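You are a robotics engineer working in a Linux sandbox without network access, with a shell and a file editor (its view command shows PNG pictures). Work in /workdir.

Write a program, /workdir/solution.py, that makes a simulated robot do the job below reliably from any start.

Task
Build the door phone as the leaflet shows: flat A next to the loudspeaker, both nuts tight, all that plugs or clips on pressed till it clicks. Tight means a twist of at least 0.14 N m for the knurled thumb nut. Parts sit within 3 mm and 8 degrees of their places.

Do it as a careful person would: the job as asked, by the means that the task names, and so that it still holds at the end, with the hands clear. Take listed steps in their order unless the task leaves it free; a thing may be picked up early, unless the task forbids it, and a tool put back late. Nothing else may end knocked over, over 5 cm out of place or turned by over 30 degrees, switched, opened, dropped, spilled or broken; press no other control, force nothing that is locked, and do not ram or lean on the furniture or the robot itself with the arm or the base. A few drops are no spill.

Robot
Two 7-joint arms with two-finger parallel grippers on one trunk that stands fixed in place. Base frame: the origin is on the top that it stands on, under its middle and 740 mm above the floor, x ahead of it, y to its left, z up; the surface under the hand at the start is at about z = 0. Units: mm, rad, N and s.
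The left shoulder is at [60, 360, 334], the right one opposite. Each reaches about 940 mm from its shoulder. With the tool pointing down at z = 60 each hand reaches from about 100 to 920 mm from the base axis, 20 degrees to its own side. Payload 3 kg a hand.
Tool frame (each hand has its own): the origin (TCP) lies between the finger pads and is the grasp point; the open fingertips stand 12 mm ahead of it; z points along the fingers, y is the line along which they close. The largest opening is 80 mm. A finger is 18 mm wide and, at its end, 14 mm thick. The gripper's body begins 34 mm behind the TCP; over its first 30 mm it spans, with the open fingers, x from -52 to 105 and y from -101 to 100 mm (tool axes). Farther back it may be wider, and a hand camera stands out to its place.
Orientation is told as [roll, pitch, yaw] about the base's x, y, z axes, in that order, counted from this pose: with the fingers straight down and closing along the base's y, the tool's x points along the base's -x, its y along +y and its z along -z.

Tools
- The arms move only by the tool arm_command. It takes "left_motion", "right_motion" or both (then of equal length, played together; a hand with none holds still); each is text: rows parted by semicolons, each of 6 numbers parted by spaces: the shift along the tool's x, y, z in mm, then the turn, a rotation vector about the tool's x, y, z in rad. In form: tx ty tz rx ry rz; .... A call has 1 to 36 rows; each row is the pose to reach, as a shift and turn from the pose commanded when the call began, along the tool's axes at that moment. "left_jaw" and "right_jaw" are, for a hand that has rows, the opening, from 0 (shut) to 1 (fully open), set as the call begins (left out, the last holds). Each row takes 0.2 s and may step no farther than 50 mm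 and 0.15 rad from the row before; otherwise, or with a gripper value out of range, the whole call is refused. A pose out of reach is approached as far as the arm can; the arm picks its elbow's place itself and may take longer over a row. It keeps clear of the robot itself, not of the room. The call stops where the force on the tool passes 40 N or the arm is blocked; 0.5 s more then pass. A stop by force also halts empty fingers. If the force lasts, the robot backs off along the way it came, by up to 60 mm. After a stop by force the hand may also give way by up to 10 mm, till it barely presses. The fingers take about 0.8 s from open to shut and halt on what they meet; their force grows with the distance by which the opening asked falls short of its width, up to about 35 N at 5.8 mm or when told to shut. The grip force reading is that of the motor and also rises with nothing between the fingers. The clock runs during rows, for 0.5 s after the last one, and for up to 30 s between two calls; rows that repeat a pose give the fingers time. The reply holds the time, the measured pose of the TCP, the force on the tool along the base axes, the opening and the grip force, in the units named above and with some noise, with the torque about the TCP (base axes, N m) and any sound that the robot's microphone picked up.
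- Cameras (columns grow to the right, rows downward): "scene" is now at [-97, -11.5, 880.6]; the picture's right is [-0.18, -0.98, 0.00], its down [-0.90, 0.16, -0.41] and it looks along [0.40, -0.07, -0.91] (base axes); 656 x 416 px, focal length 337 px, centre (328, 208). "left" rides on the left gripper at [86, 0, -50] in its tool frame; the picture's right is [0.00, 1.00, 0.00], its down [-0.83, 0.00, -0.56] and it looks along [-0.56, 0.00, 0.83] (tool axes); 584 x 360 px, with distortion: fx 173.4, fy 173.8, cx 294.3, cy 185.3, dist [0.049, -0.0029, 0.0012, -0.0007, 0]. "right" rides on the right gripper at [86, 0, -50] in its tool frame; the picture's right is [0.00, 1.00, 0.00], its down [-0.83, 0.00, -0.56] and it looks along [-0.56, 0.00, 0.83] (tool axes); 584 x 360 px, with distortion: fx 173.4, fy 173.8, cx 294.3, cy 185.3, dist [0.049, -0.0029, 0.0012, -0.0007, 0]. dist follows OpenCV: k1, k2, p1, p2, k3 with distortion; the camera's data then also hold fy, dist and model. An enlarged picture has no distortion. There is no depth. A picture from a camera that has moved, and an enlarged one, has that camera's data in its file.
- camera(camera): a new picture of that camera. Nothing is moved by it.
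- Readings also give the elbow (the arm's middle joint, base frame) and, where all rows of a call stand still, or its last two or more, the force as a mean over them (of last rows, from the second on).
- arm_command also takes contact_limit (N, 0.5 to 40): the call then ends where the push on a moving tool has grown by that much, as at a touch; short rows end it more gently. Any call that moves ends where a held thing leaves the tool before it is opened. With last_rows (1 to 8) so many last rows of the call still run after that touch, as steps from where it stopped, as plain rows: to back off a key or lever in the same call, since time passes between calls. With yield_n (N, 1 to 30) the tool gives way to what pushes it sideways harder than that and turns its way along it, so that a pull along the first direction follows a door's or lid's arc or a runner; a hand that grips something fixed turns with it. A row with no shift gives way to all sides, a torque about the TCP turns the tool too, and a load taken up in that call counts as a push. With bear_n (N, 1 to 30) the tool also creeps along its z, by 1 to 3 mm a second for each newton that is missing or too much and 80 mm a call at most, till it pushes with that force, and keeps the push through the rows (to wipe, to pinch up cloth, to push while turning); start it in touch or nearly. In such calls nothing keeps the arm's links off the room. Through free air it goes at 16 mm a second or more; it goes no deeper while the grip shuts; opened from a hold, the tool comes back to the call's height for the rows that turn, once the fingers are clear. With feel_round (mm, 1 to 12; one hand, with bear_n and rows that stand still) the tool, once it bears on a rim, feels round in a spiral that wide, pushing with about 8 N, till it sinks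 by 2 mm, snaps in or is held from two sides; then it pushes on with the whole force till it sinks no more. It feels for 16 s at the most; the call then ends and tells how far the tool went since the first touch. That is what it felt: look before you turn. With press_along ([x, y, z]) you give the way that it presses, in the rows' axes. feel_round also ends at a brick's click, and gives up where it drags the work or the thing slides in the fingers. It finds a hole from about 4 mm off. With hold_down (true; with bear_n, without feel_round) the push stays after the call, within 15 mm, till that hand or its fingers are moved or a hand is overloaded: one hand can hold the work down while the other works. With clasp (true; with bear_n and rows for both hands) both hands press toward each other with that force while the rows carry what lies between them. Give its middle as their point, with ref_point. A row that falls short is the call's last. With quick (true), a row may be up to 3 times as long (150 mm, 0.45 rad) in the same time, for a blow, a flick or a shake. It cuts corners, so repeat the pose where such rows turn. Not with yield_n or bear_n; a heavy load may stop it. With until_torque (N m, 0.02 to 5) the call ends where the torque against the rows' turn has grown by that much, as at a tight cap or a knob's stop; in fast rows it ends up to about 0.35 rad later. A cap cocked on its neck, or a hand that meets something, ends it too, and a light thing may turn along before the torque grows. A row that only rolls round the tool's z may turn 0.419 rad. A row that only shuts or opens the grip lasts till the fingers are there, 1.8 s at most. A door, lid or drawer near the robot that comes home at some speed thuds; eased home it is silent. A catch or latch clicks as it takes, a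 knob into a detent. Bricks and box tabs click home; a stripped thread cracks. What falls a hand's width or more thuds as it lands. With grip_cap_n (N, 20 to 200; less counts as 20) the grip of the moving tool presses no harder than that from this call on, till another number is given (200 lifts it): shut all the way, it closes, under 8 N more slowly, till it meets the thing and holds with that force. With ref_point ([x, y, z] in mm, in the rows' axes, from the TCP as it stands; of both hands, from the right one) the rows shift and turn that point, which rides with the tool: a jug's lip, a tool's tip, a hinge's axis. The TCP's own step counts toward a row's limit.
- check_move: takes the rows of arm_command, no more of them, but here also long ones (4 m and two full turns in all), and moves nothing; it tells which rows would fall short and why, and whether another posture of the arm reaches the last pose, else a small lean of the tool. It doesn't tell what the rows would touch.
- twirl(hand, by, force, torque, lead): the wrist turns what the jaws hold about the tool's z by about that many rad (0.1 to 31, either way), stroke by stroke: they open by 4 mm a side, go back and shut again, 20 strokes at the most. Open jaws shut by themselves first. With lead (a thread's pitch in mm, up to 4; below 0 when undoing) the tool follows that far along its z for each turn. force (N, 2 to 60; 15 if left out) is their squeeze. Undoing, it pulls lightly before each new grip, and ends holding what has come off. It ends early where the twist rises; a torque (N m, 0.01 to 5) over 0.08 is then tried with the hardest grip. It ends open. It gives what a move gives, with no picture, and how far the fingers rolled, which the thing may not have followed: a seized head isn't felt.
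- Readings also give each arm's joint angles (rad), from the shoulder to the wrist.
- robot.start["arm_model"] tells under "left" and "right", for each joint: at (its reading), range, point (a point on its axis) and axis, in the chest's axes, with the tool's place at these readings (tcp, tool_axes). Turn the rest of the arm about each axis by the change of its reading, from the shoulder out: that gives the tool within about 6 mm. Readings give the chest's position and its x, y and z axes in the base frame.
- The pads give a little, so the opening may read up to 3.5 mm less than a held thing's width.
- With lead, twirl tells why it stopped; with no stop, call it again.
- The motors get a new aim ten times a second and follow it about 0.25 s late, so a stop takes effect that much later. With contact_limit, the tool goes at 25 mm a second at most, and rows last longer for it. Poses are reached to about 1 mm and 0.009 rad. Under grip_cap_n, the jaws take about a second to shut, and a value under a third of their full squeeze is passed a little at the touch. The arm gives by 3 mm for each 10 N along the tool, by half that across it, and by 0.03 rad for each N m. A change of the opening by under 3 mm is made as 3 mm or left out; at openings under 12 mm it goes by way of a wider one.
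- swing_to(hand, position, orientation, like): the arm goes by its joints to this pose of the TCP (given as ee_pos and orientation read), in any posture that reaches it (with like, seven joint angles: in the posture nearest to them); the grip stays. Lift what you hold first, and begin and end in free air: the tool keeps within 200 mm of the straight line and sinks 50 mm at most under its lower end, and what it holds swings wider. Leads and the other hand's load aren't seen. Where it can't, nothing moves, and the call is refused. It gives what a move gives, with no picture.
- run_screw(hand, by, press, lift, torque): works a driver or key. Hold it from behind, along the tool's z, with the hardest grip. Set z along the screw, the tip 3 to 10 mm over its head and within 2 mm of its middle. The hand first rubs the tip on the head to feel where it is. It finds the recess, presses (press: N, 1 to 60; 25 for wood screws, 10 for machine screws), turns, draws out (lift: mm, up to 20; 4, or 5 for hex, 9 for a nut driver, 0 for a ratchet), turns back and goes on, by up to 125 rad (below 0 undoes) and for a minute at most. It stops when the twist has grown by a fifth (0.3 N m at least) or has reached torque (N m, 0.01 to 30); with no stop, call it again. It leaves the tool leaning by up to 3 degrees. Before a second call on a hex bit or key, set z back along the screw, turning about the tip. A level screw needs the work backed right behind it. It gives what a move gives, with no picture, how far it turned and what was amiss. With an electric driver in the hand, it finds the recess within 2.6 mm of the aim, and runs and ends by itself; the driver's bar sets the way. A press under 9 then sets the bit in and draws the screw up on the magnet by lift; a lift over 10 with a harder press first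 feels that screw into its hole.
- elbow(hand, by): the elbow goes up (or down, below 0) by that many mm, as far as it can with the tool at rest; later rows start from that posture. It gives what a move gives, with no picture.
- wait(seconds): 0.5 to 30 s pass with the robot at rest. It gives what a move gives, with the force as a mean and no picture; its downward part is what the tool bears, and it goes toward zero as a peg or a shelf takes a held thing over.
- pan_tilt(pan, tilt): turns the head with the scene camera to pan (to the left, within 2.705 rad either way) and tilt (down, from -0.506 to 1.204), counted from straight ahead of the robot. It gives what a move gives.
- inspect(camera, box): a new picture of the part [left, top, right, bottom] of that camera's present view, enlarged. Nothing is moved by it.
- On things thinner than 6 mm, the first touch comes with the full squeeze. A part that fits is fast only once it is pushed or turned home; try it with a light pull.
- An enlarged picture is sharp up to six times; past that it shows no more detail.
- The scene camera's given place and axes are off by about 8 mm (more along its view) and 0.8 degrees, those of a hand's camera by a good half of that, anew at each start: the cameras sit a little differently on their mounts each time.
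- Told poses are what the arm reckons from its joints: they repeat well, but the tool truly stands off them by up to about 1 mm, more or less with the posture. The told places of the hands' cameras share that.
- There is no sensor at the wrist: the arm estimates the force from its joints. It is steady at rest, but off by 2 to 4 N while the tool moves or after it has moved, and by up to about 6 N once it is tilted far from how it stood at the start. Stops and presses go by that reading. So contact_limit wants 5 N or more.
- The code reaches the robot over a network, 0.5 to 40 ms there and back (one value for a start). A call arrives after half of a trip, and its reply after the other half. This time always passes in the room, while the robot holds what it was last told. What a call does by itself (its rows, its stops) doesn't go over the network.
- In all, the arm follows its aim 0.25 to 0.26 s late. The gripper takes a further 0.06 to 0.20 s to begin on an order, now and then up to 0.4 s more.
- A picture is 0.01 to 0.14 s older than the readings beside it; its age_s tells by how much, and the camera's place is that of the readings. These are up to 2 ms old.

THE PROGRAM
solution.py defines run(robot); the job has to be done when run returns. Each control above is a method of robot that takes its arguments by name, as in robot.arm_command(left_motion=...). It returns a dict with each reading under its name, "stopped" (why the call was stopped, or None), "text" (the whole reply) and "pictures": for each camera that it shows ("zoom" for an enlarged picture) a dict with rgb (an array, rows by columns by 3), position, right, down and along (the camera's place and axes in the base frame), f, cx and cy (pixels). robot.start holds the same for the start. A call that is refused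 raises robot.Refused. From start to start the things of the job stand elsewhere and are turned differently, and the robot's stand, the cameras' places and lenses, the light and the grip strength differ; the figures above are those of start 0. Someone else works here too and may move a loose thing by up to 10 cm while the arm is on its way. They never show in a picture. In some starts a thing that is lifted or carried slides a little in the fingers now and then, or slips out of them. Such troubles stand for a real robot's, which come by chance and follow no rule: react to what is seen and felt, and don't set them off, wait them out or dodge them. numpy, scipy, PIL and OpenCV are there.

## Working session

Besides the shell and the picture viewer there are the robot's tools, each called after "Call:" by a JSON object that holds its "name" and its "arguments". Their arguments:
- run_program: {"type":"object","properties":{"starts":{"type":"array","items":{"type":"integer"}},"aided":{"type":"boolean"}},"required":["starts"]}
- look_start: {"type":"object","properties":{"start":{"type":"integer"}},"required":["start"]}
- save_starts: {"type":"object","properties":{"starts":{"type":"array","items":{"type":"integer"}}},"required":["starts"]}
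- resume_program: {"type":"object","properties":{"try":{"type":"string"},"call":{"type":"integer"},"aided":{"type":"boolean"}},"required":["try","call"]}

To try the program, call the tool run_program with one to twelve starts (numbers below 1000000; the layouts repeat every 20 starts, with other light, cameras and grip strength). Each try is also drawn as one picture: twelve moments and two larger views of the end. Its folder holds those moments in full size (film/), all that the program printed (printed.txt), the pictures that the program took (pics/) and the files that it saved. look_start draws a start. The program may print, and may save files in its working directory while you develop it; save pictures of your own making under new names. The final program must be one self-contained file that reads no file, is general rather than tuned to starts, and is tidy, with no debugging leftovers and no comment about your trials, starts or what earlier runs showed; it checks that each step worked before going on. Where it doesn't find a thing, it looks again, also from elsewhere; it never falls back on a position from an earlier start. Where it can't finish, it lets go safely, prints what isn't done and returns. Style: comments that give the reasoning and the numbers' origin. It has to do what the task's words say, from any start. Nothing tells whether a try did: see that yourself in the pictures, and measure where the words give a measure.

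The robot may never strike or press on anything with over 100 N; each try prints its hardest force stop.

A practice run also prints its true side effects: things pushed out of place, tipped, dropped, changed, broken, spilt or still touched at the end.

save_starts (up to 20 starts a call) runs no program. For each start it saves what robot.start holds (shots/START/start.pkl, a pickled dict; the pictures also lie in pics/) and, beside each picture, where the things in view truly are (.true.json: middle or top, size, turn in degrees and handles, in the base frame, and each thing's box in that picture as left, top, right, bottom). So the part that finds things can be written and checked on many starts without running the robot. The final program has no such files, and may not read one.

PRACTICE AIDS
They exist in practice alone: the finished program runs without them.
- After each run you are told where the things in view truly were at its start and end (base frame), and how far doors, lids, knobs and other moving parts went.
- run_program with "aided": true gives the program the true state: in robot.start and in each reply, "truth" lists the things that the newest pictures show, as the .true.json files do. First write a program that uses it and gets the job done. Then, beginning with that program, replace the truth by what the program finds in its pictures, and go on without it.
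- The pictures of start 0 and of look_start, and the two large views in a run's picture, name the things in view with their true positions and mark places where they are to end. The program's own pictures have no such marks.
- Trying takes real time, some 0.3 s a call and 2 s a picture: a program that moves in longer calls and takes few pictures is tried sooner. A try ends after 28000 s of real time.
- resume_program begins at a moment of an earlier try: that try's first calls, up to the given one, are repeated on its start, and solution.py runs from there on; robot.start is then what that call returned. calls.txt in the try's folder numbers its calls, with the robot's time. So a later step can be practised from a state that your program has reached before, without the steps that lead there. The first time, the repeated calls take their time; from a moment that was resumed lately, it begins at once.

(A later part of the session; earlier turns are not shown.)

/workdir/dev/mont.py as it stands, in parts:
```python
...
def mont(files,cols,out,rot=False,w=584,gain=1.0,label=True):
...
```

```bash
cd /workdir && cat src/b_fit.py src/d_arm.py
```

```text
# ---------------------------------------------------------------------------
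# Pictures, and fitting a shape's edges to them
# ---------------------------------------------------------------------------


class View:
    """A picture with its camera's frame (x right, y down, z along the view)."""

    def __init__(self, picture, frame):
        self.rgb = np.ascontiguousarray(picture["rgb"]).astype(np.float32)
        self.frame = frame
        self.focal = np.array([picture["f"], picture.get("fy", picture["f"])])
        # The told centre counts from the picture's edge, arrays from the first pixel's middle.
        self.centre = np.array([picture["cx"], picture["cy"]]) - 0.5
        self.bend = picture.get("dist", (0, 0))[:2]
        self.size = np.array(self.rgb.shape[1::-1])
        self.screens = []  # (shape, frame) of things that may stand in the way

    @property
    def eye(self):
        return self.frame[:3, 3]

    def project(self, points):
        local = (points - self.eye) @ self.frame[:3, :3]
        flat = local[..., :2] / np.maximum(local[..., 2:], 1.0)
        spread = np.minimum((flat ** 2).sum(-1, keepdims=True), 8.0)
        return self.centre + self.focal * flat * (1 + spread * (self.bend[0] + spread * self.bend[1]))

    def inside(self, pixels, margin=0):
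        return ((pixels >= margin) & (pixels <= self.size - 1 - margin)).all(-1)

    def scale(self, point):
        """Pixels a millimetre at that point."""
        return self.focal[0] / max((point - self.eye) @ self.frame[:3, 2], 1.0)

    def sample(self, pixels):
        pixels = pixels.astype(np.float32)
        return cv2.remap(self.rgb, pixels[..., 0], pixels[..., 1], cv2.INTER_LINEAR,
                         borderMode=cv2.BORDER_REPLICATE)

    def clear(self, points):
        """Which of these points the picture shows."""
        shown = self.inside(self.project(points), 3)
        for shape, frame in self.screens:
            back = inverse(frame)
            shown &= ~shape.hides(place(back, self.eye), place(back, points))
        return shown


# The parts' paints as RGB at a middling exposure. Bare metal mirrors its surroundings and has none.
PAINTS = {"cream": (200, 195, 165), "dark": (55, 55, 60), "white": (215, 215, 215), "grey": (125, 125, 125),
          "red": (180, 50, 45), "yellow": (190, 155, 25), "teal": (25, 135, 135), "blue": (45, 70, 165),
          "green": (35, 90, 50), "copper": (150, 85, 55), "glass": (50, 60, 110)}


class EdgeMatch:
    """For each visible edge point of a shape, the steps in the picture across that edge."""

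    CHOICES = 3

    def __init__(self, shape, frame, view, reach):
        self.view = view
        eye = place(inverse(frame), view.eye)
        index = shape.visible_edges(eye)
        self.index = index = index[view.clear(place(frame, shape.points[index]))]
        if not len(index):
            return
        self.points = shape.points[index]
        world = place(frame, self.points)
        self.scale = view.scale(world.mean(0))
        self.pixels = view.project(world)
        along = view.project(place(frame, self.points + shape.tangents[index])) - self.pixels
        self.weights = shape.weights[index] * np.minimum(np.linalg.norm(along, axis=1) / self.scale, 1)
        along = unit(along)
        self.across = along[:, ::-1] * [1, -1]

        # Between two paints the step has a known direction; within one paint it is only shading.
        aside = unit(np.cross(shape.tangents[index], self.points - eye)) * 0.25
        sides = [shape.colours_seen(eye, self.points + way * aside) for way in (-1, 1)]
        paints = [np.array([PAINTS.get(colour, (np.nan,) * 3) for colour in side]) for side in sides]
        expected = unit(np.nan_to_num((paints[1] - paints[0]) / (paints[1] + paints[0] + 60)))
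        self.weights = self.weights * np.where(sides[0] == sides[1], 0.3, 1)

        span = int(reach * self.scale) + 3
        offsets = np.arange(-span, span + 1)
        line = self.pixels[:, None] + offsets[:, None] * self.across[:, None]
        # Averaging along the edge takes out the grain.
        gap = np.clip(self.scale / 4, 0.7, 2.0)
        profile = sum(view.sample(line + k * gap * along[:, None]) for k in (-2, -1, 0, 1, 2)) / 5
        change = profile[:, 2:] - profile[:, :-2]
        slope = np.linalg.norm(change, axis=2)
        slope *= np.einsum("nkc,nc->nk", change, expected) >= 0
        before, here, after = slope[:, :-2], slope[:, 1:-1], slope[:, 2:]
        # Steps count against the local brightness, as dark parts have faint edges.
        peaks = ((here >= before) & (here > after)) * here / (profile[:, 2:-2].mean(2) + 30)
        best = np.argsort(-peaks, axis=1)[:, :self.CHOICES]
        before, here, after, peaks = (np.take_along_axis(x, best, 1) for x in (before, here, after, peaks))
        fine = 0.5 * (before - after) / np.minimum(before - 2 * here + after, -1e-9)
        self.offsets = offsets[2:-2][best] + np.clip(fine, -0.5, 0.5)
        # Grain gives steps up to about 0.05; from 0.25 on an edge is beyond doubt.
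        self.strengths = np.clip((peaks - 0.05) / 0.2, 0, 1)

    def moved(self, world):
        """How far, in mm across the edge, the points have moved in the picture."""
        return ((self.view.project(world) - self.pixels) * self.across).sum(-1) / self.scale

    def misses(self, world, tolerance):
        """Distance in mm from each point to its likeliest step, and the trust in that."""
        tolerance = max(tolerance, 0.7 / self.scale)
        miss = self.offsets / self.scale - self.moved(world)[:, None]
        trust = self.strengths / (1 + (miss / tolerance) ** 2) ** 2
        rows, best = np.arange(len(miss)), trust.argmax(1)
        return miss[rows, best], trust[rows, best] * self.weights


def fit_edges(shape, frame, views, leeway, reaches=(2.5, 1.2, 0.7)):
    """Move the frame till the shape's edges lie on the pictures' edges.

    leeway is a 6 x 6 information matrix that holds the frame near its first
    value. Returns the frame, the share of edges found, and their information.
    """
    first, found, gained = frame, 0.0, np.zeros((6, 6))
    probes = np.diag([0.05] * 3 + [0.002] * 3)
    for reach in reaches:
        matches = [EdgeMatch(shape, frame, view, reach) for view in views]
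        matches = [match for match in matches if len(match.index) > 5]
        if not matches:
            return first, 0.0, gained
        slopes = [np.stack([m.moved(place(nudged(frame, probe), m.points)) / probe.sum()
                            for probe in probes], 1) for m in matches]
        for tolerance in reach * np.array([0.8, 0.6, 0.45, 0.35]):
            gained, pull = np.zeros((6, 6)), leeway @ step_between(frame, first)
            for match, slope in zip(matches, slopes):
                miss, trust = match.misses(place(frame, match.points), tolerance)
                # Neighbouring points err alike, so each counts as good to 0.3 mm or 2 px only.
                weighted = slope.T * trust / max(0.3, 2 / match.scale) ** 2
                gained += weighted @ slope
                pull += weighted @ miss
            frame = nudged(frame, np.linalg.solve(gained + leeway, pull))
    found = (sum(m.misses(place(frame, m.points), 0.6)[1].sum() for m in matches)
             / sum(m.weights.sum() for m in matches))
    return frame, found, gained


def leeway(frame, axes, shifts, turns):
    """Information matrix for expected errors (mm, rad) along the given axes."""
    local = np.kron(np.eye(2), frame[:3, :3].T @ axes)
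    return local @ np.diag(1 / np.r_[shifts, turns] ** 2) @ local.T


# ---------------------------------------------------------------------------
# The arms: joints, bodies, and their distance to things
# ---------------------------------------------------------------------------

HANDS = {"left": 1, "right": -1}
OTHER = {"left": "right", "right": "left"}
# Link lengths as arm_model gives them, each in the frame of the joint before it.
UPPER_ARM, FOREARM, WRIST = np.array([[82.5, 0, 316], [-82.5, 0, 384], [-88, 0, 207]])
LOWEST = np.array([-2.862, -1.728, -2.862, 0.105, -2.862, -0.576, -3.648])
HIGHEST = np.array([2.862, 1.728, 2.862, 3.037, 2.862, 3.124, 2.077])
FINGERTIP = 12.0  # ahead of the TCP
FULL_OPENING = 80.0


def shoulder(hand):
    return np.array([60.0, 360.0 * HANDS[hand], 334.0])


def about(axis, angles):
    """Rotations about y (axis 1) or z (axis 2), one for each angle."""
    i, j = (axis + 1) % 3, (axis + 2) % 3
    result = np.zeros(np.shape(angles) + (3, 3))
    result[..., axis, axis] = 1
    result[..., i, i] = result[..., j, j] = np.cos(angles)
    result[..., j, i] = np.sin(angles)
    result[..., i, j] = -np.sin(angles)
    return result


def wrapped(angle):
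    return (angle + np.pi) % (2 * np.pi) - np.pi


def mirrored(hand, joints):
    """The left arm counts its joints 1, 3, 5 and 7 the other way round."""
    return joints * np.array([-HANDS[hand], 1] * 4)[:7]


def postures(hand, tool, count=72):
    """All joint angles that reach this pose, sampled along the last joint's range."""
    q7 = np.linspace(LOWEST[6], HIGHEST[6], count)
    wrist = tool[:3, :3] @ about(2, HANDS[hand] * q7)
    span = tool[:3, 3] - wrist @ WRIST - shoulder(hand)
    upper, fore = np.linalg.norm(UPPER_ARM), np.linalg.norm(FOREARM)
    stretched = np.arctan2(UPPER_ARM[0], UPPER_ARM[2]) - np.arctan2(FOREARM[0], FOREARM[2])
    found = []
    with np.errstate(invalid="ignore"):
        q4 = stretched + np.arccos(((span ** 2).sum(1) - upper ** 2 - fore ** 2) / (2 * upper * fore))
        in_forearm = about(1, -q4) @ UPPER_ARM + FOREARM
        in_wrist = np.einsum("nji,nj->ni", wrist, span)
        swing = np.arccos(in_forearm[:, 2] / np.hypot(in_wrist[:, 0], in_wrist[:, 2]))
        for side in (1, -1):
            q6 = wrapped(side * swing - np.arctan2(in_wrist[:, 0], in_wrist[:, 2]) - 1.3) + 1.3
            bent = np.einsum("nij,nj->ni", about(1, q6), in_wrist)
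            q5 = wrapped(np.arctan2(0, in_forearm[:, 0]) - np.arctan2(bent[:, 1], bent[:, 0]))
            top = wrist @ about(1, -q6) @ about(2, -q5) @ about(1, -q4)
            for lean in (1, -1):
                found.append(np.c_[np.arctan2(lean * top[:, 1, 2], lean * top[:, 0, 2]),
                                   lean * np.arccos(np.clip(top[:, 2, 2], -1, 1)),
                                   np.arctan2(lean * top[:, 2, 1], -lean * top[:, 2, 0]),
                                   q4, q5, q6, -HANDS[hand] * q7])
        joints = mirrored(hand, np.vstack(found))
        return joints[((joints >= LOWEST) & (joints <= HIGHEST)).all(1)]


def beads(start, end, count, radius):
    """A row of balls, as (x, y, z, radius)."""
    return np.c_[np.linspace(start, end, count), np.full(count, radius)]


def carried(origins, axes, balls):
    """Balls given in a link's frame, for many placings of that link."""
    centres = origins[..., None, :] + balls[:, :3] @ np.swapaxes(axes, -1, -2)
    return np.concatenate([centres, np.broadcast_to(balls[:, 3:], centres.shape[:-1] + (1,))], -1)


# The gripper's body, the block on its back and its camera, as the other hand's camera shows them.
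GRIPPER_BODY = np.vstack([beads([x, -91, z], [x, 91, z], 11, 12) for x in (-11, 11) for z in (-46, -85)]
                         + [beads([-40, y, -58], [-40, y, -74], 2, 14) for y in (-6, 6)]
                         + [beads([88, 0, -67], [88, 0, -67], 1, 21), beads([40, 0, -90], [65, 0, -78], 2, 10)])


def finger_balls(opening):
    """Pads 18 x 18 x 15 mm, on stems that flare to 26 mm at 22 mm behind the TCP."""
    balls = []
    for z, inner, outer, half in ((10, 2, 13, 6), (6, 2, 13, 7), (1, 2, 13, 7), (-4, 2, 13, 7),
                                  (-11, 12, 17, 8), (-20, 16, 23, 8), (-30, 14, 24, 8)):
        for x, side in itertools.product((-half, 0, half), (-1, 1)):
            balls.append(beads([x, side * (opening / 2 + inner), z], [x, side * (opening / 2 + outer), z], 3, 2))
    return np.vstack(balls)


def arm_balls(hand, joints):
    """For rows of joint angles: balls round the upper arm, the forearm and the wrist; and the tool."""
    q = mirrored(hand, np.atleast_2d(joints))
    root = np.broadcast_to(shoulder(hand), (len(q), 3))
    turret = about(2, q[:, 0])
    upper = turret @ about(1, q[:, 1]) @ about(2, q[:, 2])
    elbow = root + upper @ UPPER_ARM
    fore = upper @ about(1, q[:, 3])
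    pivot = elbow + fore @ FOREARM
    twisted = fore @ about(2, q[:, 4])
    wrist = twisted @ about(1, q[:, 5])
    tools = np.tile(np.eye(4), (len(q), 1, 1))
    tools[:, :3, 3], tools[:, :3, :3] = pivot + wrist @ WRIST, wrist @ about(2, q[:, 6])
    inner = np.concatenate([carried(root, turret, beads([0, -70, 0], [0, 70, 0], 3, 58)),
                            carried(root, upper, beads([0, 0, 70], [0, 0, 210], 3, 58))], 1)
    middle = np.concatenate([carried(elbow, fore, beads([0, -55, 0], [0, 55, 0], 3, 58)),
                             carried(elbow, fore, beads([-82, 0, 90], [-82, 0, 170], 2, 58)),
                             carried(pivot, twisted, beads([0, 70, -160], [0, 85, -70], 3, 32))], 1)
    outer = np.concatenate([carried(pivot, twisted, beads([0, 0, 0], [0, 75, 0], 2, 52)),
                            carried(pivot, wrist, beads([-88, 0, -10], [-88, 0, 75], 3, 46))], 1)
    return inner, middle, outer, tools


def trunk_balls():
    """The arms' fixed columns, wider at the foot, and the camera's pole between them."""
    balls = [beads([10, 0, 0], [-50, 0, 800], 17, 50)]
    for side in HANDS.values():
        balls += [beads([55, 360 * side, 20], [55, 360 * side, 90], 2, 88),
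                  beads([60, 360 * side, 160], [60, 360 * side, 280], 3, 62)]
    return np.vstack(balls)


TRUNK = trunk_balls()


def ball_gap(a, b):
    """Least gap between two sets of balls, for each placing."""
    apart = np.linalg.norm(a[..., :, None, :3] - b[..., None, :, :3], axis=-1)
    return (apart - a[..., :, None, 3] - b[..., None, :, 3]).min((-1, -2))


class Blocks:
    """Boxes and cylinders that the robot has to keep off: (frame, size, is round)."""

    def __init__(self, blocks):
        self.frames = np.array([frame for frame, _, _ in blocks])
        self.halves = np.array([size for _, size, _ in blocks]) / 2
        self.round = np.array([is_round for _, _, is_round in blocks])

    def gaps(self, balls):
        """Gap between each ball (rows) and each block (columns)."""
        offset = balls[..., None, :3] - self.frames[:, :3, 3]
        local = np.abs(np.einsum("...bi,bij->...bj", offset, self.frames[:, :3, :3]))
        local[..., 0] = np.where(self.round, np.hypot(local[..., 0], local[..., 1]), local[..., 0])
        local[..., 1] = np.where(self.round, -1e4, local[..., 1])
        beyond = local - self.halves
        return (np.linalg.norm(np.maximum(beyond, 0), axis=-1) + np.minimum(beyond.max(-1), 0)
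                - balls[..., 3:])

    def gap(self, balls):
        return self.gaps(balls).min((-1, -2))
```

```bash
cd /workdir && cat dev/base0.py dev/xb.py dev/build.py dev/dims.py dev/d_chassis.py dev/d_parts.py dev/x_survey.py dev/mont.py; cat dev/x1.py
```

```text
import numpy as np, pickle, time
from scipy.spatial.transform import Rotation as Rot
R0=np.diag([-1.,1,-1])
def rmat(rpy): return Rot.from_euler('xyz',rpy).as_matrix()@R0
def rpy(R): return Rot.from_matrix(R@R0).as_euler('xyz')
CAMP=np.array([86.,0,-50]); 
CAMR=np.array([[0,1,0],[-0.8271,0,-0.562],[-0.562,0,0.8271]]).T  # columns right, down, along in tool
class B:
    def __init__(s,robot):
        s.r=robot; s.last=robot.start; s.log=[]
        s.truth=robot.start.get('truth')
    def call(s,name,**k):
        r=getattr(s.r,name)(**k)
        if 'left_ee_pos' in r: s.last=r
        if r.get('truth'): s.truth=r['truth']
        return r
    def pose(s,h): return np.array(s.last[h+'_ee_pos'],float), rmat(s.last[h+'_orientation'])
    def rows(s,h,way,step=40,turn=0.13):
        p0,Ra=s.pose(h); p,R=p0,Ra; out=[]
        for q,Q in way:
            q=np.array(q,float); Q=R if Q is None else Q
            rv=Rot.from_matrix(R.T@Q).as_rotvec()
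            n=int(max(1,np.ceil(np.linalg.norm(q-p)/step),np.ceil(np.linalg.norm(rv)/turn)))
            for i in range(1,n+1):
                pi=p+(q-p)*i/n; Ri=R@Rot.from_rotvec(rv*i/n).as_matrix()
                out.append(np.r_[Ra.T@(pi-p0),Rot.from_matrix(Ra.T@Ri).as_rotvec()])
            p,R=q,Q
        return out
    def go(s,h,*way,jaw=None,step=40,**k):
        rows=s.rows(h,way,step)
        while len(rows)>36:
            s.call('arm_command',**{h+'_motion':';'.join(' '.join('%.4f'%x for x in r) for r in rows[:30])})
            rows=s.rows(h,way[-1:],step)
        a={h+'_motion':';'.join(' '.join('%.4f'%x for x in r) for r in rows)}
        if jaw is not None: a[h+'_jaw']=jaw
        r=s.call('arm_command',**a,**k)
        q,Q=way[-1]; p,R=s.pose(h)
        print('go',h,np.round(q,1),'err',np.round(p-q,1),np.round(Rot.from_matrix(R@Q.T).as_rotvec(),3) if Q is not None else '',r['stopped'],'F',r[h+'_wrist_force'],'w',r[h+'_gripper_width'],'t',r['time_s'])
        return r
    def zoom(s,cam,X,half,ref):
        """ref: a picture giving the camera's present place"""
        d=np.array(X,float)-ref['position']; x=d@ref['right']/(d@ref['along']); y=d@ref['down']/(d@ref['along'])
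        if 'dist' in ref:
            k1,k2=ref['dist'][:2]; r2=x*x+y*y; g=1+k1*r2+k2*r2*r2; x*=g;y*=g
        u=ref['cx']+ref['f']*x; v=ref['cy']+ref['f']*y; hh=half*ref['f']/(d@ref['along'])
        H,W=ref['rgb'].shape[:2]
        box=[max(0,u-hh*W/H),max(0,v-hh),min(W,u+hh*W/H),min(H,v+hh)]
        r=s.call('inspect',camera=cam,box=[int(round(b)) for b in box])
        return r['pictures']['zoom']
    def cam(s,h):
        p,R=s.pose(h); C=R@CAMR; ref=dict(s.r.start.get('pictures',{}).get(h) or pickle.load(open('/workdir/shots/0/start.pkl','rb'))['pictures'][h])
        ref.update(position=p+R@CAMP,right=C[:,0],down=C[:,1],along=C[:,2]); return ref
    def look(s,h,X,dist,R):
        p=np.array(X,float)-R@CAMR[:,2]*dist-R@CAMP
        return p,R
    def T(s,name,i=0): return [t for t in s.truth if name in t['name']][i]
import kin
def natural(h,p,R,cur=None):
    Q=kin.ik(h,np.array(p,float),R,240)
    if not len(Q): return None
    m=np.minimum(Q-kin.LO,kin.HI-Q)
    c=Q[:,2]**2+0.5*Q[:,4]**2+0.3*Q[:,0]**2+(np.maximum(0,0.3-m)**2).sum(1)*20
    if cur is not None: c+=0.1*((Q-cur)**2).sum(1)
    return Q[c.argmin()]
def swing(s,h,p,R,verbose=True):
    q=natural(h,p,R,np.array(s.last[h+'_joint angles']))
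    try:
        r=s.call('swing_to',hand=h,position=[float(x) for x in p],orientation=[float(x) for x in rpy(R)],**({} if q is None else dict(like=[float(x) for x in q])))
        if verbose: print('swing',h,np.round(p),'like',None if q is None else np.round(q,2),'got',np.round(r[h+'_joint angles'],2),'err',np.round(s.pose(h)[0]-p,1),r['time_s'],r['stopped'])
        return r
    except s.r.Refused as e: print('REFUSED',h,p,e)
B.swing=swing
def notes(r): return [l for l in r['text'].split('\n') if not l.startswith(('left_','right_','chest','head','time')) and 'joints allow' not in l]
# scratch helper for physics experiments
import sys,pickle; sys.path.insert(0,'/workdir/dev')
import base0
from base0 import rmat,notes
class X(base0.B):
    def __init__(s,robot):
        super().__init__(robot); s.shots=[]; s.all={}
    def show(s,tag,h,r):
        p,R=s.pose(h)
        print(tag,np.round(p,1),'F',r.get(h+'_wrist_force'),'w',r[h+'_gripper_width'],'t',r['time_s'],'|',' / '.join(n for n in notes(r) if not n.startswith('stops so'))[:200].replace('the force on the tool changed by as much as was asked; the commanded pose now lies on the row\'s line, as far along as the tool got','TOUCH'))
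    def mv(s,tag,h,*way,jaw=None,step=40,hold=0,**k):
        rows=s.rows(h,way,step) if way else []
        rows=rows+[rows[-1] if rows else np.zeros(6)]*hold
        a={h+'_motion':';'.join(' '.join('%.4f'%x for x in r) for r in rows)}
        if jaw is not None: a[h+'_jaw']=jaw/80
        r=s.call('arm_command',**a,**k)
        if tag: s.show(tag,h,r)
        return r
    def snap(s,tag,h,Xp,half):
        z=s.zoom(h,Xp,half,s.cam(h)); s.shots.append((tag,h,z,{k:v for k,v in s.last.items() if k not in('pictures','text','truth')},s.truth)); 
        pickle.dump(s.shots,open('shots.pkl','wb')); return z
import numpy as np
from scipy.spatial.transform import Rotation as Rot
def find(b,h,name,near):
    b.snap('find',h,np.r_[near[:2],15],110)
    c=[t for t in b.truth if name in t['name']]
    t=min(c,key=lambda t:np.linalg.norm(np.subtract(t['centre'][:2],near[:2]))); print('found',t['name'],t['centre'],t['yaw'],t['tilt']); return t
def chassis(b): 
    t=[t for t in b.truth if 'chassis' in t['name']]
    if t: b.C=np.r_[t[0]['centre'][:2],0]
    return b.C
def hop(b,h,p,R):
    if not b.swing(h,p,R,False):
        b.swing(h,[400,200 if h=='left' else -200,250],R,False); b.swing(h,p,R,False)
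def pick(b,h,name,near,grip,off,w,pitch=0,extra=14):
    for k in range(3):
        hop(b,h,[near[0]+10,near[1],130],rmat([0,pitch,np.radians(near[2]+off)]))
        t=find(b,h,name,near)
        R0=rmat([0,pitch,np.radians((t['yaw'] if len(near)==3 else near[2])+off)]); P=np.r_[t['centre'][:2],t['foot_top_z'][0]+grip]
        b.mv(None,h,(P+[0,0,35],R0),jaw=min(80,w+extra))
        b.mv(name+' down',h,(P,R0),step=10,contact_limit=10)
        r=b.mv('grip',h,jaw=0,hold=2)
        if abs(r[h+'_gripper_width']-w)<4:
            b.mv(None,h,(P+[0,0,90],R0)); return
        b.mv(None,h,jaw=min(80,w+extra),hold=1); b.mv(None,h,(P+[0,0,90],R0))
def put(b,h,name,lx,ly,zb,grip,yaw1,w,press=(8,16,28),shots=True,pull=False):
    R1=rmat([0,0,np.radians(yaw1)])
    Q=chassis(b)+[ly,-lx,zb+grip]
    hop(b,h,Q+[0,0,70],R1)
    b.mv('over',h,(Q+[0,0,22],R1),hold=1)
    b.snap(name,h,Q+[0,0,-grip+18],36)
    Q=chassis(b)+[ly,-lx,zb+grip]
    b.mv(None,h,(Q+[0,0,12],R1),hold=1)
    b.mv('touch',h,(Q+[0,0,-2],R1),step=5,contact_limit=6)
    for f in press:
        b.mv('bear %d'%f,h,hold=6,bear_n=f)
    if shots: b.snap(name,h,Q+[0,0,-grip+10],30)
    if pull: b.mv('pull',h,(b.pose(h)[0]+[0,0,1.5],R1),hold=2)
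    b.mv('open',h,jaw=w+7,hold=2)
    b.mv(None,h,(Q+[0,0,70],R1))
    b.snap(name,h,Q+[0,0,-grip+10],40)
    print([(t['centre'],t['yaw'],t['tilt'],t['foot_top_z']) for t in b.truth if name in t['name']])
import glob,sys
def source(skip=()):
    return ''.join(open(f).read() for f in sorted(glob.glob('/workdir/src/[a-z]*.py')) if not any(s in f for s in skip))
if __name__=='__main__':
    open('/workdir/solution.py','w').write(source()+''.join('\n\n'+open(f).read() for f in sys.argv[1:]))
import sys,pickle; sys.path.insert(0,'/workdir/dev')
exec(open('/workdir/src/a_geom.py').read()+open('/workdir/src/b_fit.py').read())
def told(p):
    U,_,V=np.linalg.svd(np.c_[p['right'],p['down'],p['along']]); return pose(p['position'],U@V)
def draw(view,items,s=2,g=1.4):
    im=cv2.resize(np.clip(255*(view.rgb[...,::-1]/255)**(1/g),0,255).astype(np.uint8),None,fx=s,fy=s,interpolation=cv2.INTER_CUBIC)
    for shape,frame in items:
        i=shape.visible_edges(place(inverse(frame),view.eye)); P=place(frame,shape.points[i]); P=P[view.clear(P)]
        for u,v in (view.project(P)+.5)*s-.5: cv2.circle(im,(int(u*16),int(v*16)),12,(255,0,255),-1,cv2.LINE_AA,4)
    return im
def fit_dims(make,dims,free,obs,reaches=(2,1.2,0.8,0.6),sig=2.0,loose=(3,0.03)):
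    """obs: list of [view, frame]; every view has its own pose nudge"""
    d0=dict(dims)
    for reach in reaches:
        sh=make(**dims)
        for o in obs: o[1]=fit_edges(sh,o[1],[o[0]],leeway(o[1],np.eye(3),[loose[0]]*3,[loose[1]]*3),(reach,))[0]
        ms=[EdgeMatch(sh,o[1],o[0],reach) for o in obs]
        dP=[]
        for k in free:
            s2=make(**{**dims,k:dims[k]+0.01}); E=s2.ends[sh.edge]; dP.append((E[:,0]+sh.share[:,None]*(E[:,1]-E[:,0])-sh.points)/0.01)
        dP=np.array(dP); n=len(free); x=np.zeros(n+6*len(obs)); probes=np.diag([0.05]*3+[0.002]*3)
        for tol in reach*np.array([.8,.6,.45,.35,.3]):
            H=np.diag(np.r_[np.ones(n)/sig**2,np.tile([1/loose[0]**2]*3+[1/loose[1]**2]*3,len(obs))]); g=-H@x
            for j,(m,o) in enumerate(zip(ms,obs)):
                F=nudged(o[1],x[n+6*j:n+6*j+6]); P=m.points+np.tensordot(x[:n],dP[:,m.index],1); b=m.moved(place(F,P))
                J=np.zeros((len(P),len(x)))
                for k in range(n): J[:,k]=(m.moved(place(F,P+0.01*dP[k,m.index]))-b)/0.01
                for k in range(6): J[:,n+6*j+k]=(m.moved(place(nudged(F,probes[k]),P))-b)/probes[k,k]
                r,w=m.misses(place(F,P),tol); W=J.T*w/0.09; H+=W@J; g+=W@r
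            x+=np.linalg.solve(H,g)
        for i,k in enumerate(free): dims[k]+=x[i]
        for j,o in enumerate(obs): o[1]=nudged(o[1],x[n+6*j:n+6*j+6])
    sd=np.sqrt(np.diag(np.linalg.inv(H)))
    print(' '.join('%s=%.2f(%.2f)'%(k,dims[k],sd[i]) for i,k in enumerate(free)))
    return dims
YAW=lambda d: turn(EZ*np.radians(d))
from dims import *
import glob
S=pickle.load(open('/workdir/runs/004_start0/shots_a.pkl','rb'))
def chassis(z0,z1,W1,L1,cx,cw,ci,cz,sx,so,si,sz,p0,p1,p2,py,pw,pl,pi,pj,pz,by,bo,bi,bz,fx,fw,fl,fi,fj,fz,tx,td,tz,ud,uz,cl,cj,ch,cd):
    f=sweep(rect(284,66,0),'dark',rect(284,66,z0),'dark')+sweep(rect(W1,L1,z0),'dark',rect(W1,L1,z1),'dark')
    def sock(o,a,b,z,at):
        return sweep(o(*a,z1,at),'cream',o(*a,z,at),'cream',o(*[x+2*ch for x in b],z,at),'cream',o(*b,z-cd,at),'cream',o(*b,z1,at))
    f+=sock(rect,(cw,cl),(ci,cj),cz,(cx,0))+sock(ring,(so,),(si,),sz,(sx,0))+sock(rect,(fw,fl),(fi,fj),fz,(fx,0))
    for x in (p0,p1,p2): f+=sock(rect,(pw,pl),(pi,pj),pz,(x,py))+sock(ring,(bo,),(bi,),bz,(x,by))
    for x in (-tx,tx): f+=sweep(ring(td,z1,(x,0)),'dark',ring(td,tz,(x,0)),'dark')+sweep(ring(ud,tz,(x,0)),'steel',ring(ud,uz-2,(x,0)),'steel',ring(ud-2,uz,(x,0)),'steel')
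    return Shape(f)
d=dict(z0=3,z1=8,W1=270,L1=52,cx=-90,cw=27,cl=27,ci=21,cj=21,cz=14,sx=-47,so=43,si=37,sz=14,p0=-7,p1=25,p2=57,py=9,pw=16,pl=28,pi=11,pj=23,pz=16,by=-15.5,bo=14.4,bi=8.4,bz=16,fx=93,fw=25,fl=33,fi=19,fj=27,fz=14,tx=122,td=9.5,tz=30,ud=5,uz=42,ch=1,cd=1.2)
sh=chassis(**d)
obs=[]
F=pose([290,-70,9],YAW(-90))
for X,p in S[12:19]: obs.append([View(p,told(p)),F])
for s in (0,1,3):
    shots,T=pickle.load(open(f'/workdir/runs/008_start{s}/survey.pkl','rb'))
    c=[t for t in T if 'board' in t['name']][0]['centre']
    for tag,h,p,r in shots:
        if tag=='cal': obs.append([View(p,told(p)),pose([c[0]-50,c[1],9],YAW(-90))])
for o in obs:
    o[1],sc,_=fit_edges(sh,o[1],[o[0]],leeway(o[1],np.eye(3),[4,4,4],[.01]*3),(7,4,2,1)); print(round(sc,2),end=' ')
d=fit_dims(chassis,d,[k for k in d if k not in('tx',)],obs,(1.2,.8,.6,.5,.5))
for o in obs[:7]: print(np.round(step_between(F,o[1]),3))
sh=chassis(**d)
cv2.imwrite('/workdir/v/a.png',np.vstack([np.hstack([draw(obs[i][0],[(sh,obs[i][1])],1.5)[:536][::-1,::-1] for i in r]) for r in ((4,5),)]))
from dims import *
S=pickle.load(open('/workdir/runs/004_start0/shots_a.pkl','rb'))
def disc(d,z,c,at=(0,0)): return [(ring(d,z,at),c)]
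def band(a,b,z,c): return sweep(ring(a,z),c,ring(b,z))
def camera(w,z0,z1,ld,lz,lc,gd,sw,sl,sy):
    return Shape(sweep(rect(20,20,0),'dark',rect(20,20,z0))+sweep('green',rect(w,w,z0),'green',rect(w,w,z1),'green')+sweep(ring(ld,z1),'dark',ring(ld,lz-lc),'dark',ring(ld-2*lc,lz),'dark',ring(gd,lz),'glass')+[(rect(sw,sl,z1+.1,(0,sy)),'white')],0.7)
def fob(w,l,z0,z1,sw,sl,sy,r0,r1,r2,t,ry):
    f=sweep(rect(18,26,0),'dark',rect(18,26,z0))+sweep('blue',rect(w,l,z0),'blue',rect(w,l,z1),'blue')+[(rect(sw,sl,z1+.1,(0,sy)),'white')]
    for r in (r0,r1,r2): f+=sweep(ring(r+t,z1+.1,(0,ry)),'copper',ring(r-t,z1+.1,(0,ry)))
    return Shape(f,0.7)
def speaker(d,h,a,b): return Shape(sweep(ring(d,0),'steel',ring(d,h),'grey',ring(a,h),'dark',ring(b,h),'grey'),0.7)
def plate(w,l,z0,z1,fw,fl): return Shape(sweep(rect(fw,fl,0),'red',rect(fw,fl,z0))+sweep('red',rect(w,l,z0),'red',rect(w,l,z1),'red'),0.7)
def push(d,z0,z1,c,s,e): return Shape(sweep('dark',ring(s-2*e,0),'dark',ring(s,e),'dark',ring(s,z0),'steel',ring(d,z0),'steel',ring(d,z1-c),'steel',ring(d-2*c,z1),'steel'),0.7)
def nut(d,h,t): return Shape(sweep(ring(d,0),'dark',ring(d,h-1),'dark',ring(t,h),'dark'),0.7)
def bezel(d,h,c,g): return Shape(sweep(ring(d,0),'dark',ring(d,h-c),'dark',ring(d-2*c,h),'dark',ring(g,h),'glass'),0.7)
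ims=[]
def do(make,d,ids,F,fixed=()):
    sh=make(**d); obs=[[View(S[i][1],told(S[i][1])),F] for i in ids]
    for o in obs: o[1],sc,_=fit_edges(sh,o[1],[o[0]],leeway(o[1],np.eye(3),[4,4,2],[.01,.01,.2]),(6,3,2,1)); print(round(sc,2),end=' ')
    d=fit_dims(make,d,[k for k in d if k not in fixed],obs,(1.5,1.2,.8,.6,.5),loose=(2,.01)); sh=make(**d)
    print([np.round(o[1][:3,3],1) for o in obs], obs[0][1][:3,2].round(3))
    ims.append(draw(obs[1][0],[(sh,obs[1][1])],1)[:356][::-1,::-1])
do(camera,dict(w=30,z0=6,z1=17,ld=14,lz=29,lc=1,gd=8,sw=20,sl=4,sy=-11),(3,4,5),pose([164,95,0],YAW(136)),('w','lz'))
do(fob,dict(w=28,l=40,z0=6,z1=19,sw=18,sl=4,sy=-16,r0=15,r1=19.5,r2=24,t=1,ry=0),(6,7,8),pose([159,175,0],YAW(102)),('w','l','z1'))
do(speaker,dict(d=36,h=16,a=31,b=10),(0,1,2),pose([256,124,9]),('d',))
do(plate,dict(w=14,l=26,z0=7.5,z1=25,fw=11,fl=23),(19,20,21),pose([303,-411,9],YAW(-109)),('l','z1'))
a=np.array([np.cos(-1.15),np.sin(-1.15),0]); X=np.array(S[25][0]); print(X)
do(push,dict(d=13,z0=7.5,z1=26,c=1,s=8,e=1),(25,26,27),pose(np.r_[X[:2],15.5]-13*a,frame_along(a,EZ)),('z1',))
do(nut,dict(d=20,h=15,t=19),(28,29,30),pose([*S[28][0][:2],9]))
do(bezel,dict(d=26,h=12,c=1,g=18),(31,32,33),pose([304,-495,0]),('d',))
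ims.append(ims[0]*0)
cv2.imwrite('/workdir/v/a.png',np.vstack([np.hstack([cv2.resize(i,(480,293)) for i in ims[k:k+4]]) for k in (0,4)]))
import sys; sys.path.insert(0,'/workdir/dev')
import base0, pickle
def run(robot):
    b=base0.B(robot); shots=[]; truth={}
    rmat=base0.rmat
    def note(T):
        for t in T or []:
            if not any(u['name']==t['name'] and np.linalg.norm(np.subtract(u['centre'],t['centre']))<3 for u in truth.values()): truth[len(truth)]=t
    note(b.truth)
    B=np.array(b.T('board')['centre']); C=B+[-50,0,14]
    def shot(tag,h,box):
        r=b.call('inspect',camera=h,box=box); note(r.get('truth'))
        shots.append((tag,h,r['pictures']['zoom'],{k:v for k,v in b.last.items() if k not in('pictures','text','truth')}))
    b.swing('right',[380,-360,450],rmat([0,0,0]),False)
    for h,s in (('left',1),('right',-1)):
        az=np.arctan2(C[1]-360*s,C[0]-60)
        for k in (-1,0,1):
            yaw=az-s*(0.785+k*1.5)
            R=rmat([0,0.15 if k else 0.3,yaw]); p,R=b.look(h,C,250,R)
            if b.swing(h,p,R,False):
                z=b.zoom(h,C,95,b.cam(h)); shots.append(('cal',h,z,{k:v for k,v in b.last.items() if k not in('pictures','text','truth')}))
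        X=B+[-27,s*235,0]
        R=rmat([0,0.35,0]); p=X+[0,0,400]-R@base0.CAMP
        b.swing(h,p,R,False)
        for dx in (-85,85):
            for dy in (-95,95):
                z=b.zoom(h,X+[dx,dy,0],108,b.cam(h)); note(b.truth); shots.append(('survey',h,z,{k:v for k,v in b.last.items() if k not in('pictures','text','truth')}))
        r=b.call('camera',camera=h); note(b.truth); shots.append(('wide',h,r['pictures'][h],{k:v for k,v in b.last.items() if k not in('pictures','text','truth')}))
        if s>0: b.swing(h,[380,360,450],rmat([0,0,0]),False)
    pickle.dump((shots,list(truth.values())),open('survey.pkl','wb'))
    print(len(truth))
import sys,glob,cv2,numpy as np
def mont(files,cols,out,rot=False,w=584,gain=1.0,label=True):
    ims=[]
    for f in files:
        im=cv2.imread(f) if isinstance(f,str) else f
        if rot: im=im[::-1,::-1].copy()
        im=cv2.resize(im,(w,int(w*360/584)),interpolation=cv2.INTER_AREA if w<im.shape[1] else cv2.INTER_CUBIC)
        if gain!=1: im=(255*(im/255.)**(1/gain)).astype(np.uint8)
        if isinstance(f,str) and label: cv2.putText(im,f.split('/')[-1][:-4],(3,12),0,0.45,(0,255,255),1)
        ims.append(im)
    while len(ims)%cols: ims.append(np.zeros_like(ims[0]))
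    cv2.imwrite(out,np.vstack([np.hstack(ims[i:i+cols]) for i in range(0,len(ims),cols)]))
if __name__=='__main__':
    import argparse
    p=argparse.ArgumentParser(); p.add_argument('run'); p.add_argument('ids'); p.add_argument('-c',type=int,default=3); p.add_argument('-r',action='store_true'); p.add_argument('-w',type=int,default=584); p.add_argument('-g',type=float,default=1); p.add_argument('-o',default='v/a.png')
    a=p.parse_args(); d=glob.glob(f'runs/{int(a.run):03d}_*')[0]; ids=[]
    for t in a.ids.split(','):
        ids+=list(range(int(t.split('-')[0]),int(t.split('-')[-1])+1))
    fs=[f for i in ids for f in sorted(glob.glob(f'{d}/pics/{i:03d}_*.png'))]
    mont(fs,a.c,a.o,a.r,a.w,a.g)
import sys; sys.path.insert(0,'/workdir/dev')
from xb import *
def run(robot):
    b=X(robot); C=np.array([290,-70,0.]); h='left'
    def job(name,P,zb,grip,yaw0,yaw1,lx,w,press):
        R0=rmat([0,0,yaw0]); R1=rmat([0,0,yaw1])
        P=np.array([*P,zb+grip])
        b.swing(h,P+[0,0,70],R0,False)
        b.mv(None,h,(P+[0,0,20],R0),jaw=w+16)
        b.mv(name+' down',h,(P,R0),step=10)
        b.mv('grip',h,jaw=0,hold=2)
        b.mv('lift',h,(P+[0,0,80],R0))
        Q=C+[0,-lx,18.5+grip]
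        b.swing(h,Q+[0,0,70],R1,False)
        b.mv('over',h,(Q+[0,0,22],R1),hold=1)
        b.snap(name,h,Q+[0,0,-grip+18],36)
        b.mv('touch',h,(Q+[0,0,-2],R1),step=5,contact_limit=6)
        b.snap(name,h,Q+[0,0,-grip+10],30)
        for f in press:
            b.mv('bear %d'%f,h,hold=6,bear_n=f)
        b.snap(name,h,Q+[0,0,-grip+10],30)
        b.mv('open',h,jaw=w+10,hold=2)
        b.mv('up',h,(Q+[0,0,70],R1))
        b.snap(name,h,Q+[0,0,-grip+10],40)
        print([t for t in b.truth if name in t['name']])
    job('camera',(164,95),0,20,np.radians(-134),0,-90,30,(8,16,28))
    job('speaker',(256,124),9,19,-np.pi/2,-np.pi/2,-48,36,(8,16,28))
    job('fob',(159,175),0,20,np.radians(102),np.radians(-90),92,40,(8,16,28))
```

View /workdir/start0/pics/000_scene.png

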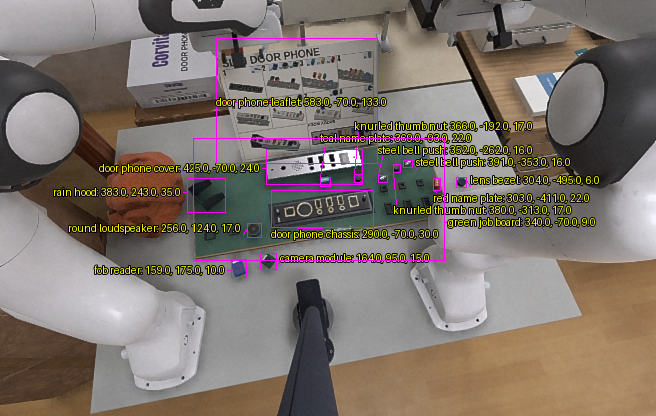

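```bash
cd /workdir && ls shots/0 shots/0/pics && python3 -c "
import json
t=json.load(open('shots/0/pics/000_scene.true.json'))
print(type(t))
for x in (t if isinstance(t,list) else t['things']): print(x)
" | cut -c1-260
```

```text
shots/0:
pics
start.pkl

shots/0/pics:
000_left.json
000_left.png
000_left.true.json
000_right.json
000_right.png
000_right.true.json
000_scene.json
000_scene.png
000_scene.true.json
<class 'dict'>
{'name': 'round loudspeaker', 'centre': [256.0, 124.0, 17.0], 'size': [36.0, 36.0, 16.0], 'yaw': 19.0, 'tilt': 0, 'foot_top_z': [9.0, 25.0], 'box': [247, 223, 261, 237]}
{'name': 'red name plate', 'centre': [303.0, -411.0, 22.0], 'size': [14.0, 26.0, 25.0], 'yaw': -109.0, 'tilt': 0, 'foot_top_z': [9.0, 34.0], 'box': [433, 178, 440, 190]}
{'name': 'teal name plate', 'centre': [369.0, -93.0, 22.0], 'size': [14.0, 26.0, 25.0], 'yaw': -175.0, 'tilt': 0, 'foot_top_z': [9.0, 34.0], 'box': [320, 177, 330, 186]}
{'name': 'door phone cover', 'centre': [425.0, -70.0, 24.0], 'size': [276.0, 58.0, 30.0], 'yaw': -90.0, 'tilt': 0, 'foot_top_z': [9.0, 39.0], 'box': [266, 149, 362, 184]}
{'name': 'camera module', 'centre': [164.0, 95.0, 15.0], 'size': [30.0, 30.0, 29.0], 'yaw': 136.0, 'tilt': 0, 'foot_top_z': [0.0, 29.0], 'box': [260, 253, 276, 269]}
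{'name': 'fob reader', 'centre': [159.0, 175.0, 10.0], 'size': [28.0, 40.0, 19.0], 'yaw': 102.0, 'tilt': 0, 'foot_top_z': [0.0, 19.0], 'box': [231, 259, 246, 277]}
{'name': 'steel bell push', 'centre': [352.0, -262.0, 16.0], 'size': [13.0, 13.0, 26.0], 'yaw': 127.0, 'tilt': 90, 'foot_top_z': [9.0, 22.0], 'box': [378, 175, 387, 182]}
{'name': 'steel bell push', 'centre': [391.0, -353.0, 16.0], 'size': [13.0, 13.0, 26.0], 'yaw': -91.0, 'tilt': 90, 'foot_top_z': [9.0, 22.0], 'box': [403, 160, 412, 167]}
{'name': 'knurled thumb nut', 'centre': [366.0, -192.0, 17.0], 'size': [20.0, 20.0, 15.0], 'yaw': 179.0, 'tilt': 0, 'foot_top_z': [9.0, 24.0], 'box': [354, 174, 362, 182]}
{'name': 'knurled thumb nut', 'centre': [380.0, -313.0, 17.0], 'size': [20.0, 20.0, 15.0], 'yaw': -34.0, 'tilt': 0, 'foot_top_z': [9.0, 24.0], 'box': [393, 164, 400, 172]}
{'name': 'lens bezel', 'centre': [304.0, -495.0, 6.0], 'size': [26.0, 26.0, 12.0], 'yaw': 120.0, 'tilt': 0, 'foot_top_z': [0.0, 12.0], 'box': [456, 177, 466, 187]}
{'name': 'rain hood', 'centre': [383.0, 243.0, 35.0], 'size': [65.0, 65.0, 52.0], 'yaw': -55.0, 'tilt': 0, 'foot_top_z': [9.0, 61.0], 'box': [187, 178, 225, 212]}
{'name': 'door phone leaflet', 'centre': [583.0, -70.0, 133.0], 'size': [420.0, 193.0, 265.0], 'yaw': -90.0, 'tilt': 0, 'foot_top_z': [0.0, 265.0], 'box': [216, 38, 377, 163]}
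{'name': 'green job board', 'centre': [340.0, -70.0, 9.0], 'size': [720.0, 270.0, 17.0], 'yaw': -90.0, 'tilt': 0, 'foot_top_z': [0.0, 17.0], 'box': [193, 138, 444, 260]}
{'name': 'door phone chassis', 'centre': [290.0, -70.0, 30.0], 'size': [284.0, 66.0, 42.0], 'yaw': -90.0, 'tilt': 0, 'foot_top_z': [9.0, 51.0], 'box': [271, 190, 373, 227]}
```

```bash
cd /workdir && cat > dev/layouts.py <<'E'
import json,glob,pickle,numpy as np
def things(s):
    out=[]
    srcs=[json.load(open(f))['things'] for f in sorted(glob.glob(f'/workdir/shots/{s}/pics/*.true.json'))]
    for f in glob.glob(f'/workdir/runs/00[78]_start{s}/survey.pkl'): srcs.append(pickle.load(open(f,'rb'))[1])
    for T in srcs:
        for t in T:
            if not any(u['name']==t['name'] and np.linalg.norm(np.subtract(u['centre'],t['centre']))<3 for u in out): out.append(t)
    return out
SHORT={'loudspeaker':'spk','red':'R','yellow':'Y','teal':'T','cover':'cov','camera':'cam','fob':'fob','push':'p','nut':'n','bezel':'bz','hood':'hood','leaflet':'leaf','board':'B'}
if __name__=='__main__':
    for s in range(20):
        T=things(s); o=[]
        for k,v in SHORT.items():
            for t in T:
                if k in t['name']:
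                    c=t['centre']; o.append('%s(%d,%d%s)'%(v,c[0],c[1],(' t%d'%t['tilt'] if t['tilt'] and v!='p' or (v=='p' and t['tilt']!=90) else '')+(' y%d'%t['yaw'] if v in('cov','leaf') and t['yaw']!=-90 else '')))
        print(s,' '.join(o))
E
python3 dev/layouts.py; python3 - <<'E'
import pickle,sys,cv2,numpy as np
sys.path.insert(0,'/workdir/dev')
from mont import mont
shots,T=pickle.load(open('/workdir/runs/008_start3/survey.pkl','rb'))
ims=[p['rgb'][...,::-1].copy() for tag,h,p,r in shots if tag=='survey']
print([i.shape for i in ims][:2],[p['f'] for tag,h,p,r in shots if tag=='survey'])
mont(ims,2,'/workdir/v/a.png',True,584)
E
```

```text
0 spk(256,124) R(303,-411) Y(243,-424) T(369,-93) cov(425,-70) cam(164,95) fob(159,175) p(352,-262) p(391,-353) p(171,-490) n(366,-192) n(380,-313) bz(304,-495) hood(383,243) leaf(583,-70) B(340,-70)
1 spk(320,270) R(336,-202) Y(427,-336) T(455,-83) cov(475,80) cam(222,193) fob(213,269) p(324,-128) p(361,-328) p(381,-242) n(414,-4) n(435,-180) bz(334,-279) hood(524,363 t10) leaf(633,80) B(390,80)
2 spk(298,78) R(358,-526) Y(312,-467) T(255,-310) cov(408,-88 y-97) cam(213,101) fob(212,-46) p(268,-339) p(372,-405) p(227,-472) n(419,-282) n(353,-360) bz(255,-536) hood(357,200) leaf(583,-120) B(340,-120)
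3 spk(362,66) R(301,-347) Y(251,-409) T(329,-240) cov(425,-70) cam(179,161) fob(192,107 t35) p(367,-128) p(353,-346) p(316,-416) n(435,-240) n(392,-344) bz(360,-478) hood(435,206) leaf(583,-70) B(340,-70)
4 spk(395,110) R(336,-355) Y(423,-475) T(491,-241) cov(475,-70) cam(340,217 t2) fob(257,51) p(404,-245) p(314,-424) p(433,-419) n(414,-185) n(418,-314) bz(292,-474) hood(439,208) leaf(633,-57) B(390,-70)
5 spk(320,170) R(340,-406 t90) Y(288,-358) T(392,-200) cov(475,-20) cam(213,31) fob(244,116 t25) p(413,-60) p(383,-431) p(302,-284) n(404,-154) n(414,-270) bz(289,-431) hood(451,255) leaf(633,-20) B(390,-20)
6 spk(312,256) R(408,-333) Y(423,-298) T(412,-44) cov(475,80) cam(239,341 t25) fob(212,181) p(402,142) p(277,-334) p(292,-247) n(464,-100) n(449,-173) bz(333,-241) hood(438,386) leaf(633,80) B(390,80)
7 spk(320,270) R(374,-309 t90) Y(331,-301) T(305,-110) cov(475,80) cam(212,284) fob(216,111) p(478,-85) p(319,-194) p(439,-180) n(440,-93) n(405,-160) bz(438,-323) hood(468,312) leaf(633,80) B(390,80)
8 spk(320,120) R(354,-328) Y(310,-460 t90) T(411,-189) cov(475,-70) cam(215,194) fob(258,121) p(423,-51) p(318,-486) p(416,-383) n(390,-255) n(413,-327) bz(383,-490) hood(415,166) leaf(637,41 y-91) B(390,-70)
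9 spk(301,261) R(278,-255) Y(423,-231) T(305,-110) cov(475,80) cam(320,330) fob(223,274) p(408,31) p(395,-147) p(393,-195) n(402,-96) n(348,-178) bz(260,-331) hood(407,367) leaf(633,80) B(390,80)
10 spk(383,211) R(355,-286 t5) Y(278,-318) T(311,-136 t2) cov(475,30) cam(241,101 t45) fob(212,203) p(396,14) p(405,-380) p(257,-368) n(457,-147) n(435,-230) bz(422,-293) hood(487,348) leaf(633,30) B(390,30)
11 spk(361,276) Y(361,-319) T(352,-138) cov(475,80) cam(357,335) fob(241,234 t11) p(406,41) n(430,-84) n(425,-176) bz(258,-302) hood(456,332) leaf(638,62 y-89) B(390,80)
12 spk(375,261) R(406,-329) Y(398,-187) T(305,-110) cov(475,80) cam(242,201 t27) fob(212,296) p(415,22) p(435,-234) p(284,-60) n(402,-116) n(435,-180) bz(428,-286 t32) hood(465,327) leaf(638,61) B(390,80)
13 spk(281,231) R(293,-355 t90) Y(319,-194 t3) T(440,-152) cov(420,64 y-92) cam(194,256 t33) fob(270,345) p(399,-133) p(284,-298) p(351,-252) n(357,-130) n(386,-221) bz(360,-385) hood(357,350) leaf(583,30) B(340,30)
14 spk(320,220) R(375,-248 t2) Y(289,-369) T(341,-148) cov(475,30) cam(322,377 t2) fob(212,227) p(401,-143) p(336,-225) p(341,-367) n(461,-188) n(435,-230) bz(449,-373) hood(398,264) leaf(637,9 y-91) B(390,30)
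15 spk(270,220) R(387,-358) Y(322,-325) T(255,-160) cov(425,30) cam(184,175) fob(299,350 t3) p(309,-197) p(278,-200) n(356,-135) n(377,-213) bz(390,-318) hood(428,313) leaf(586,31) B(340,30)
16 spk(299,61) R(292,-364 t3) Y(250,-498 t90) T(408,-338) cov(375,-120) cam(159,-100) fob(255,211) p(306,-292) p(257,-443) p(195,-539) n(335,-320) n(335,-380) bz(340,-515) hood(285,136) leaf(533,-120) B(290,-120)
17 spk(329,285) R(302,-255) Y(289,-189 t3) T(372,-133 t2) cov(450,80 y-91) cam(221,177) fob(238,278 t41) p(502,4) p(400,-193) p(366,-291) n(446,-109) n(435,-180) bz(250,-342) hood(505,353) leaf(633,80) B(390,80)
18 spk(352,231) R(401,-247) Y(400,-377) T(401,-49) cov(475,30) cam(360,360) fob(246,269 t33) p(464,-140) n(402,-146) n(452,-221) bz(440,-376) hood(436,336) leaf(639,44) B(390,30)
19 spk(320,270) R(276,-221 t5) Y(397,-171) T(411,-86) cov(475,80) cam(216,113) fob(267,274) p(411,109) p(332,-252) p(411,-318) n(401,-30) n(435,-180) bz(400,-223) hood(390,381) leaf(633,80) B(390,80)
[(359, 584, 3), (359, 584, 3)] [623.5, 622.3, 682.4, 689.6, 627.2, 625.9, 682.4, 689.6]
```

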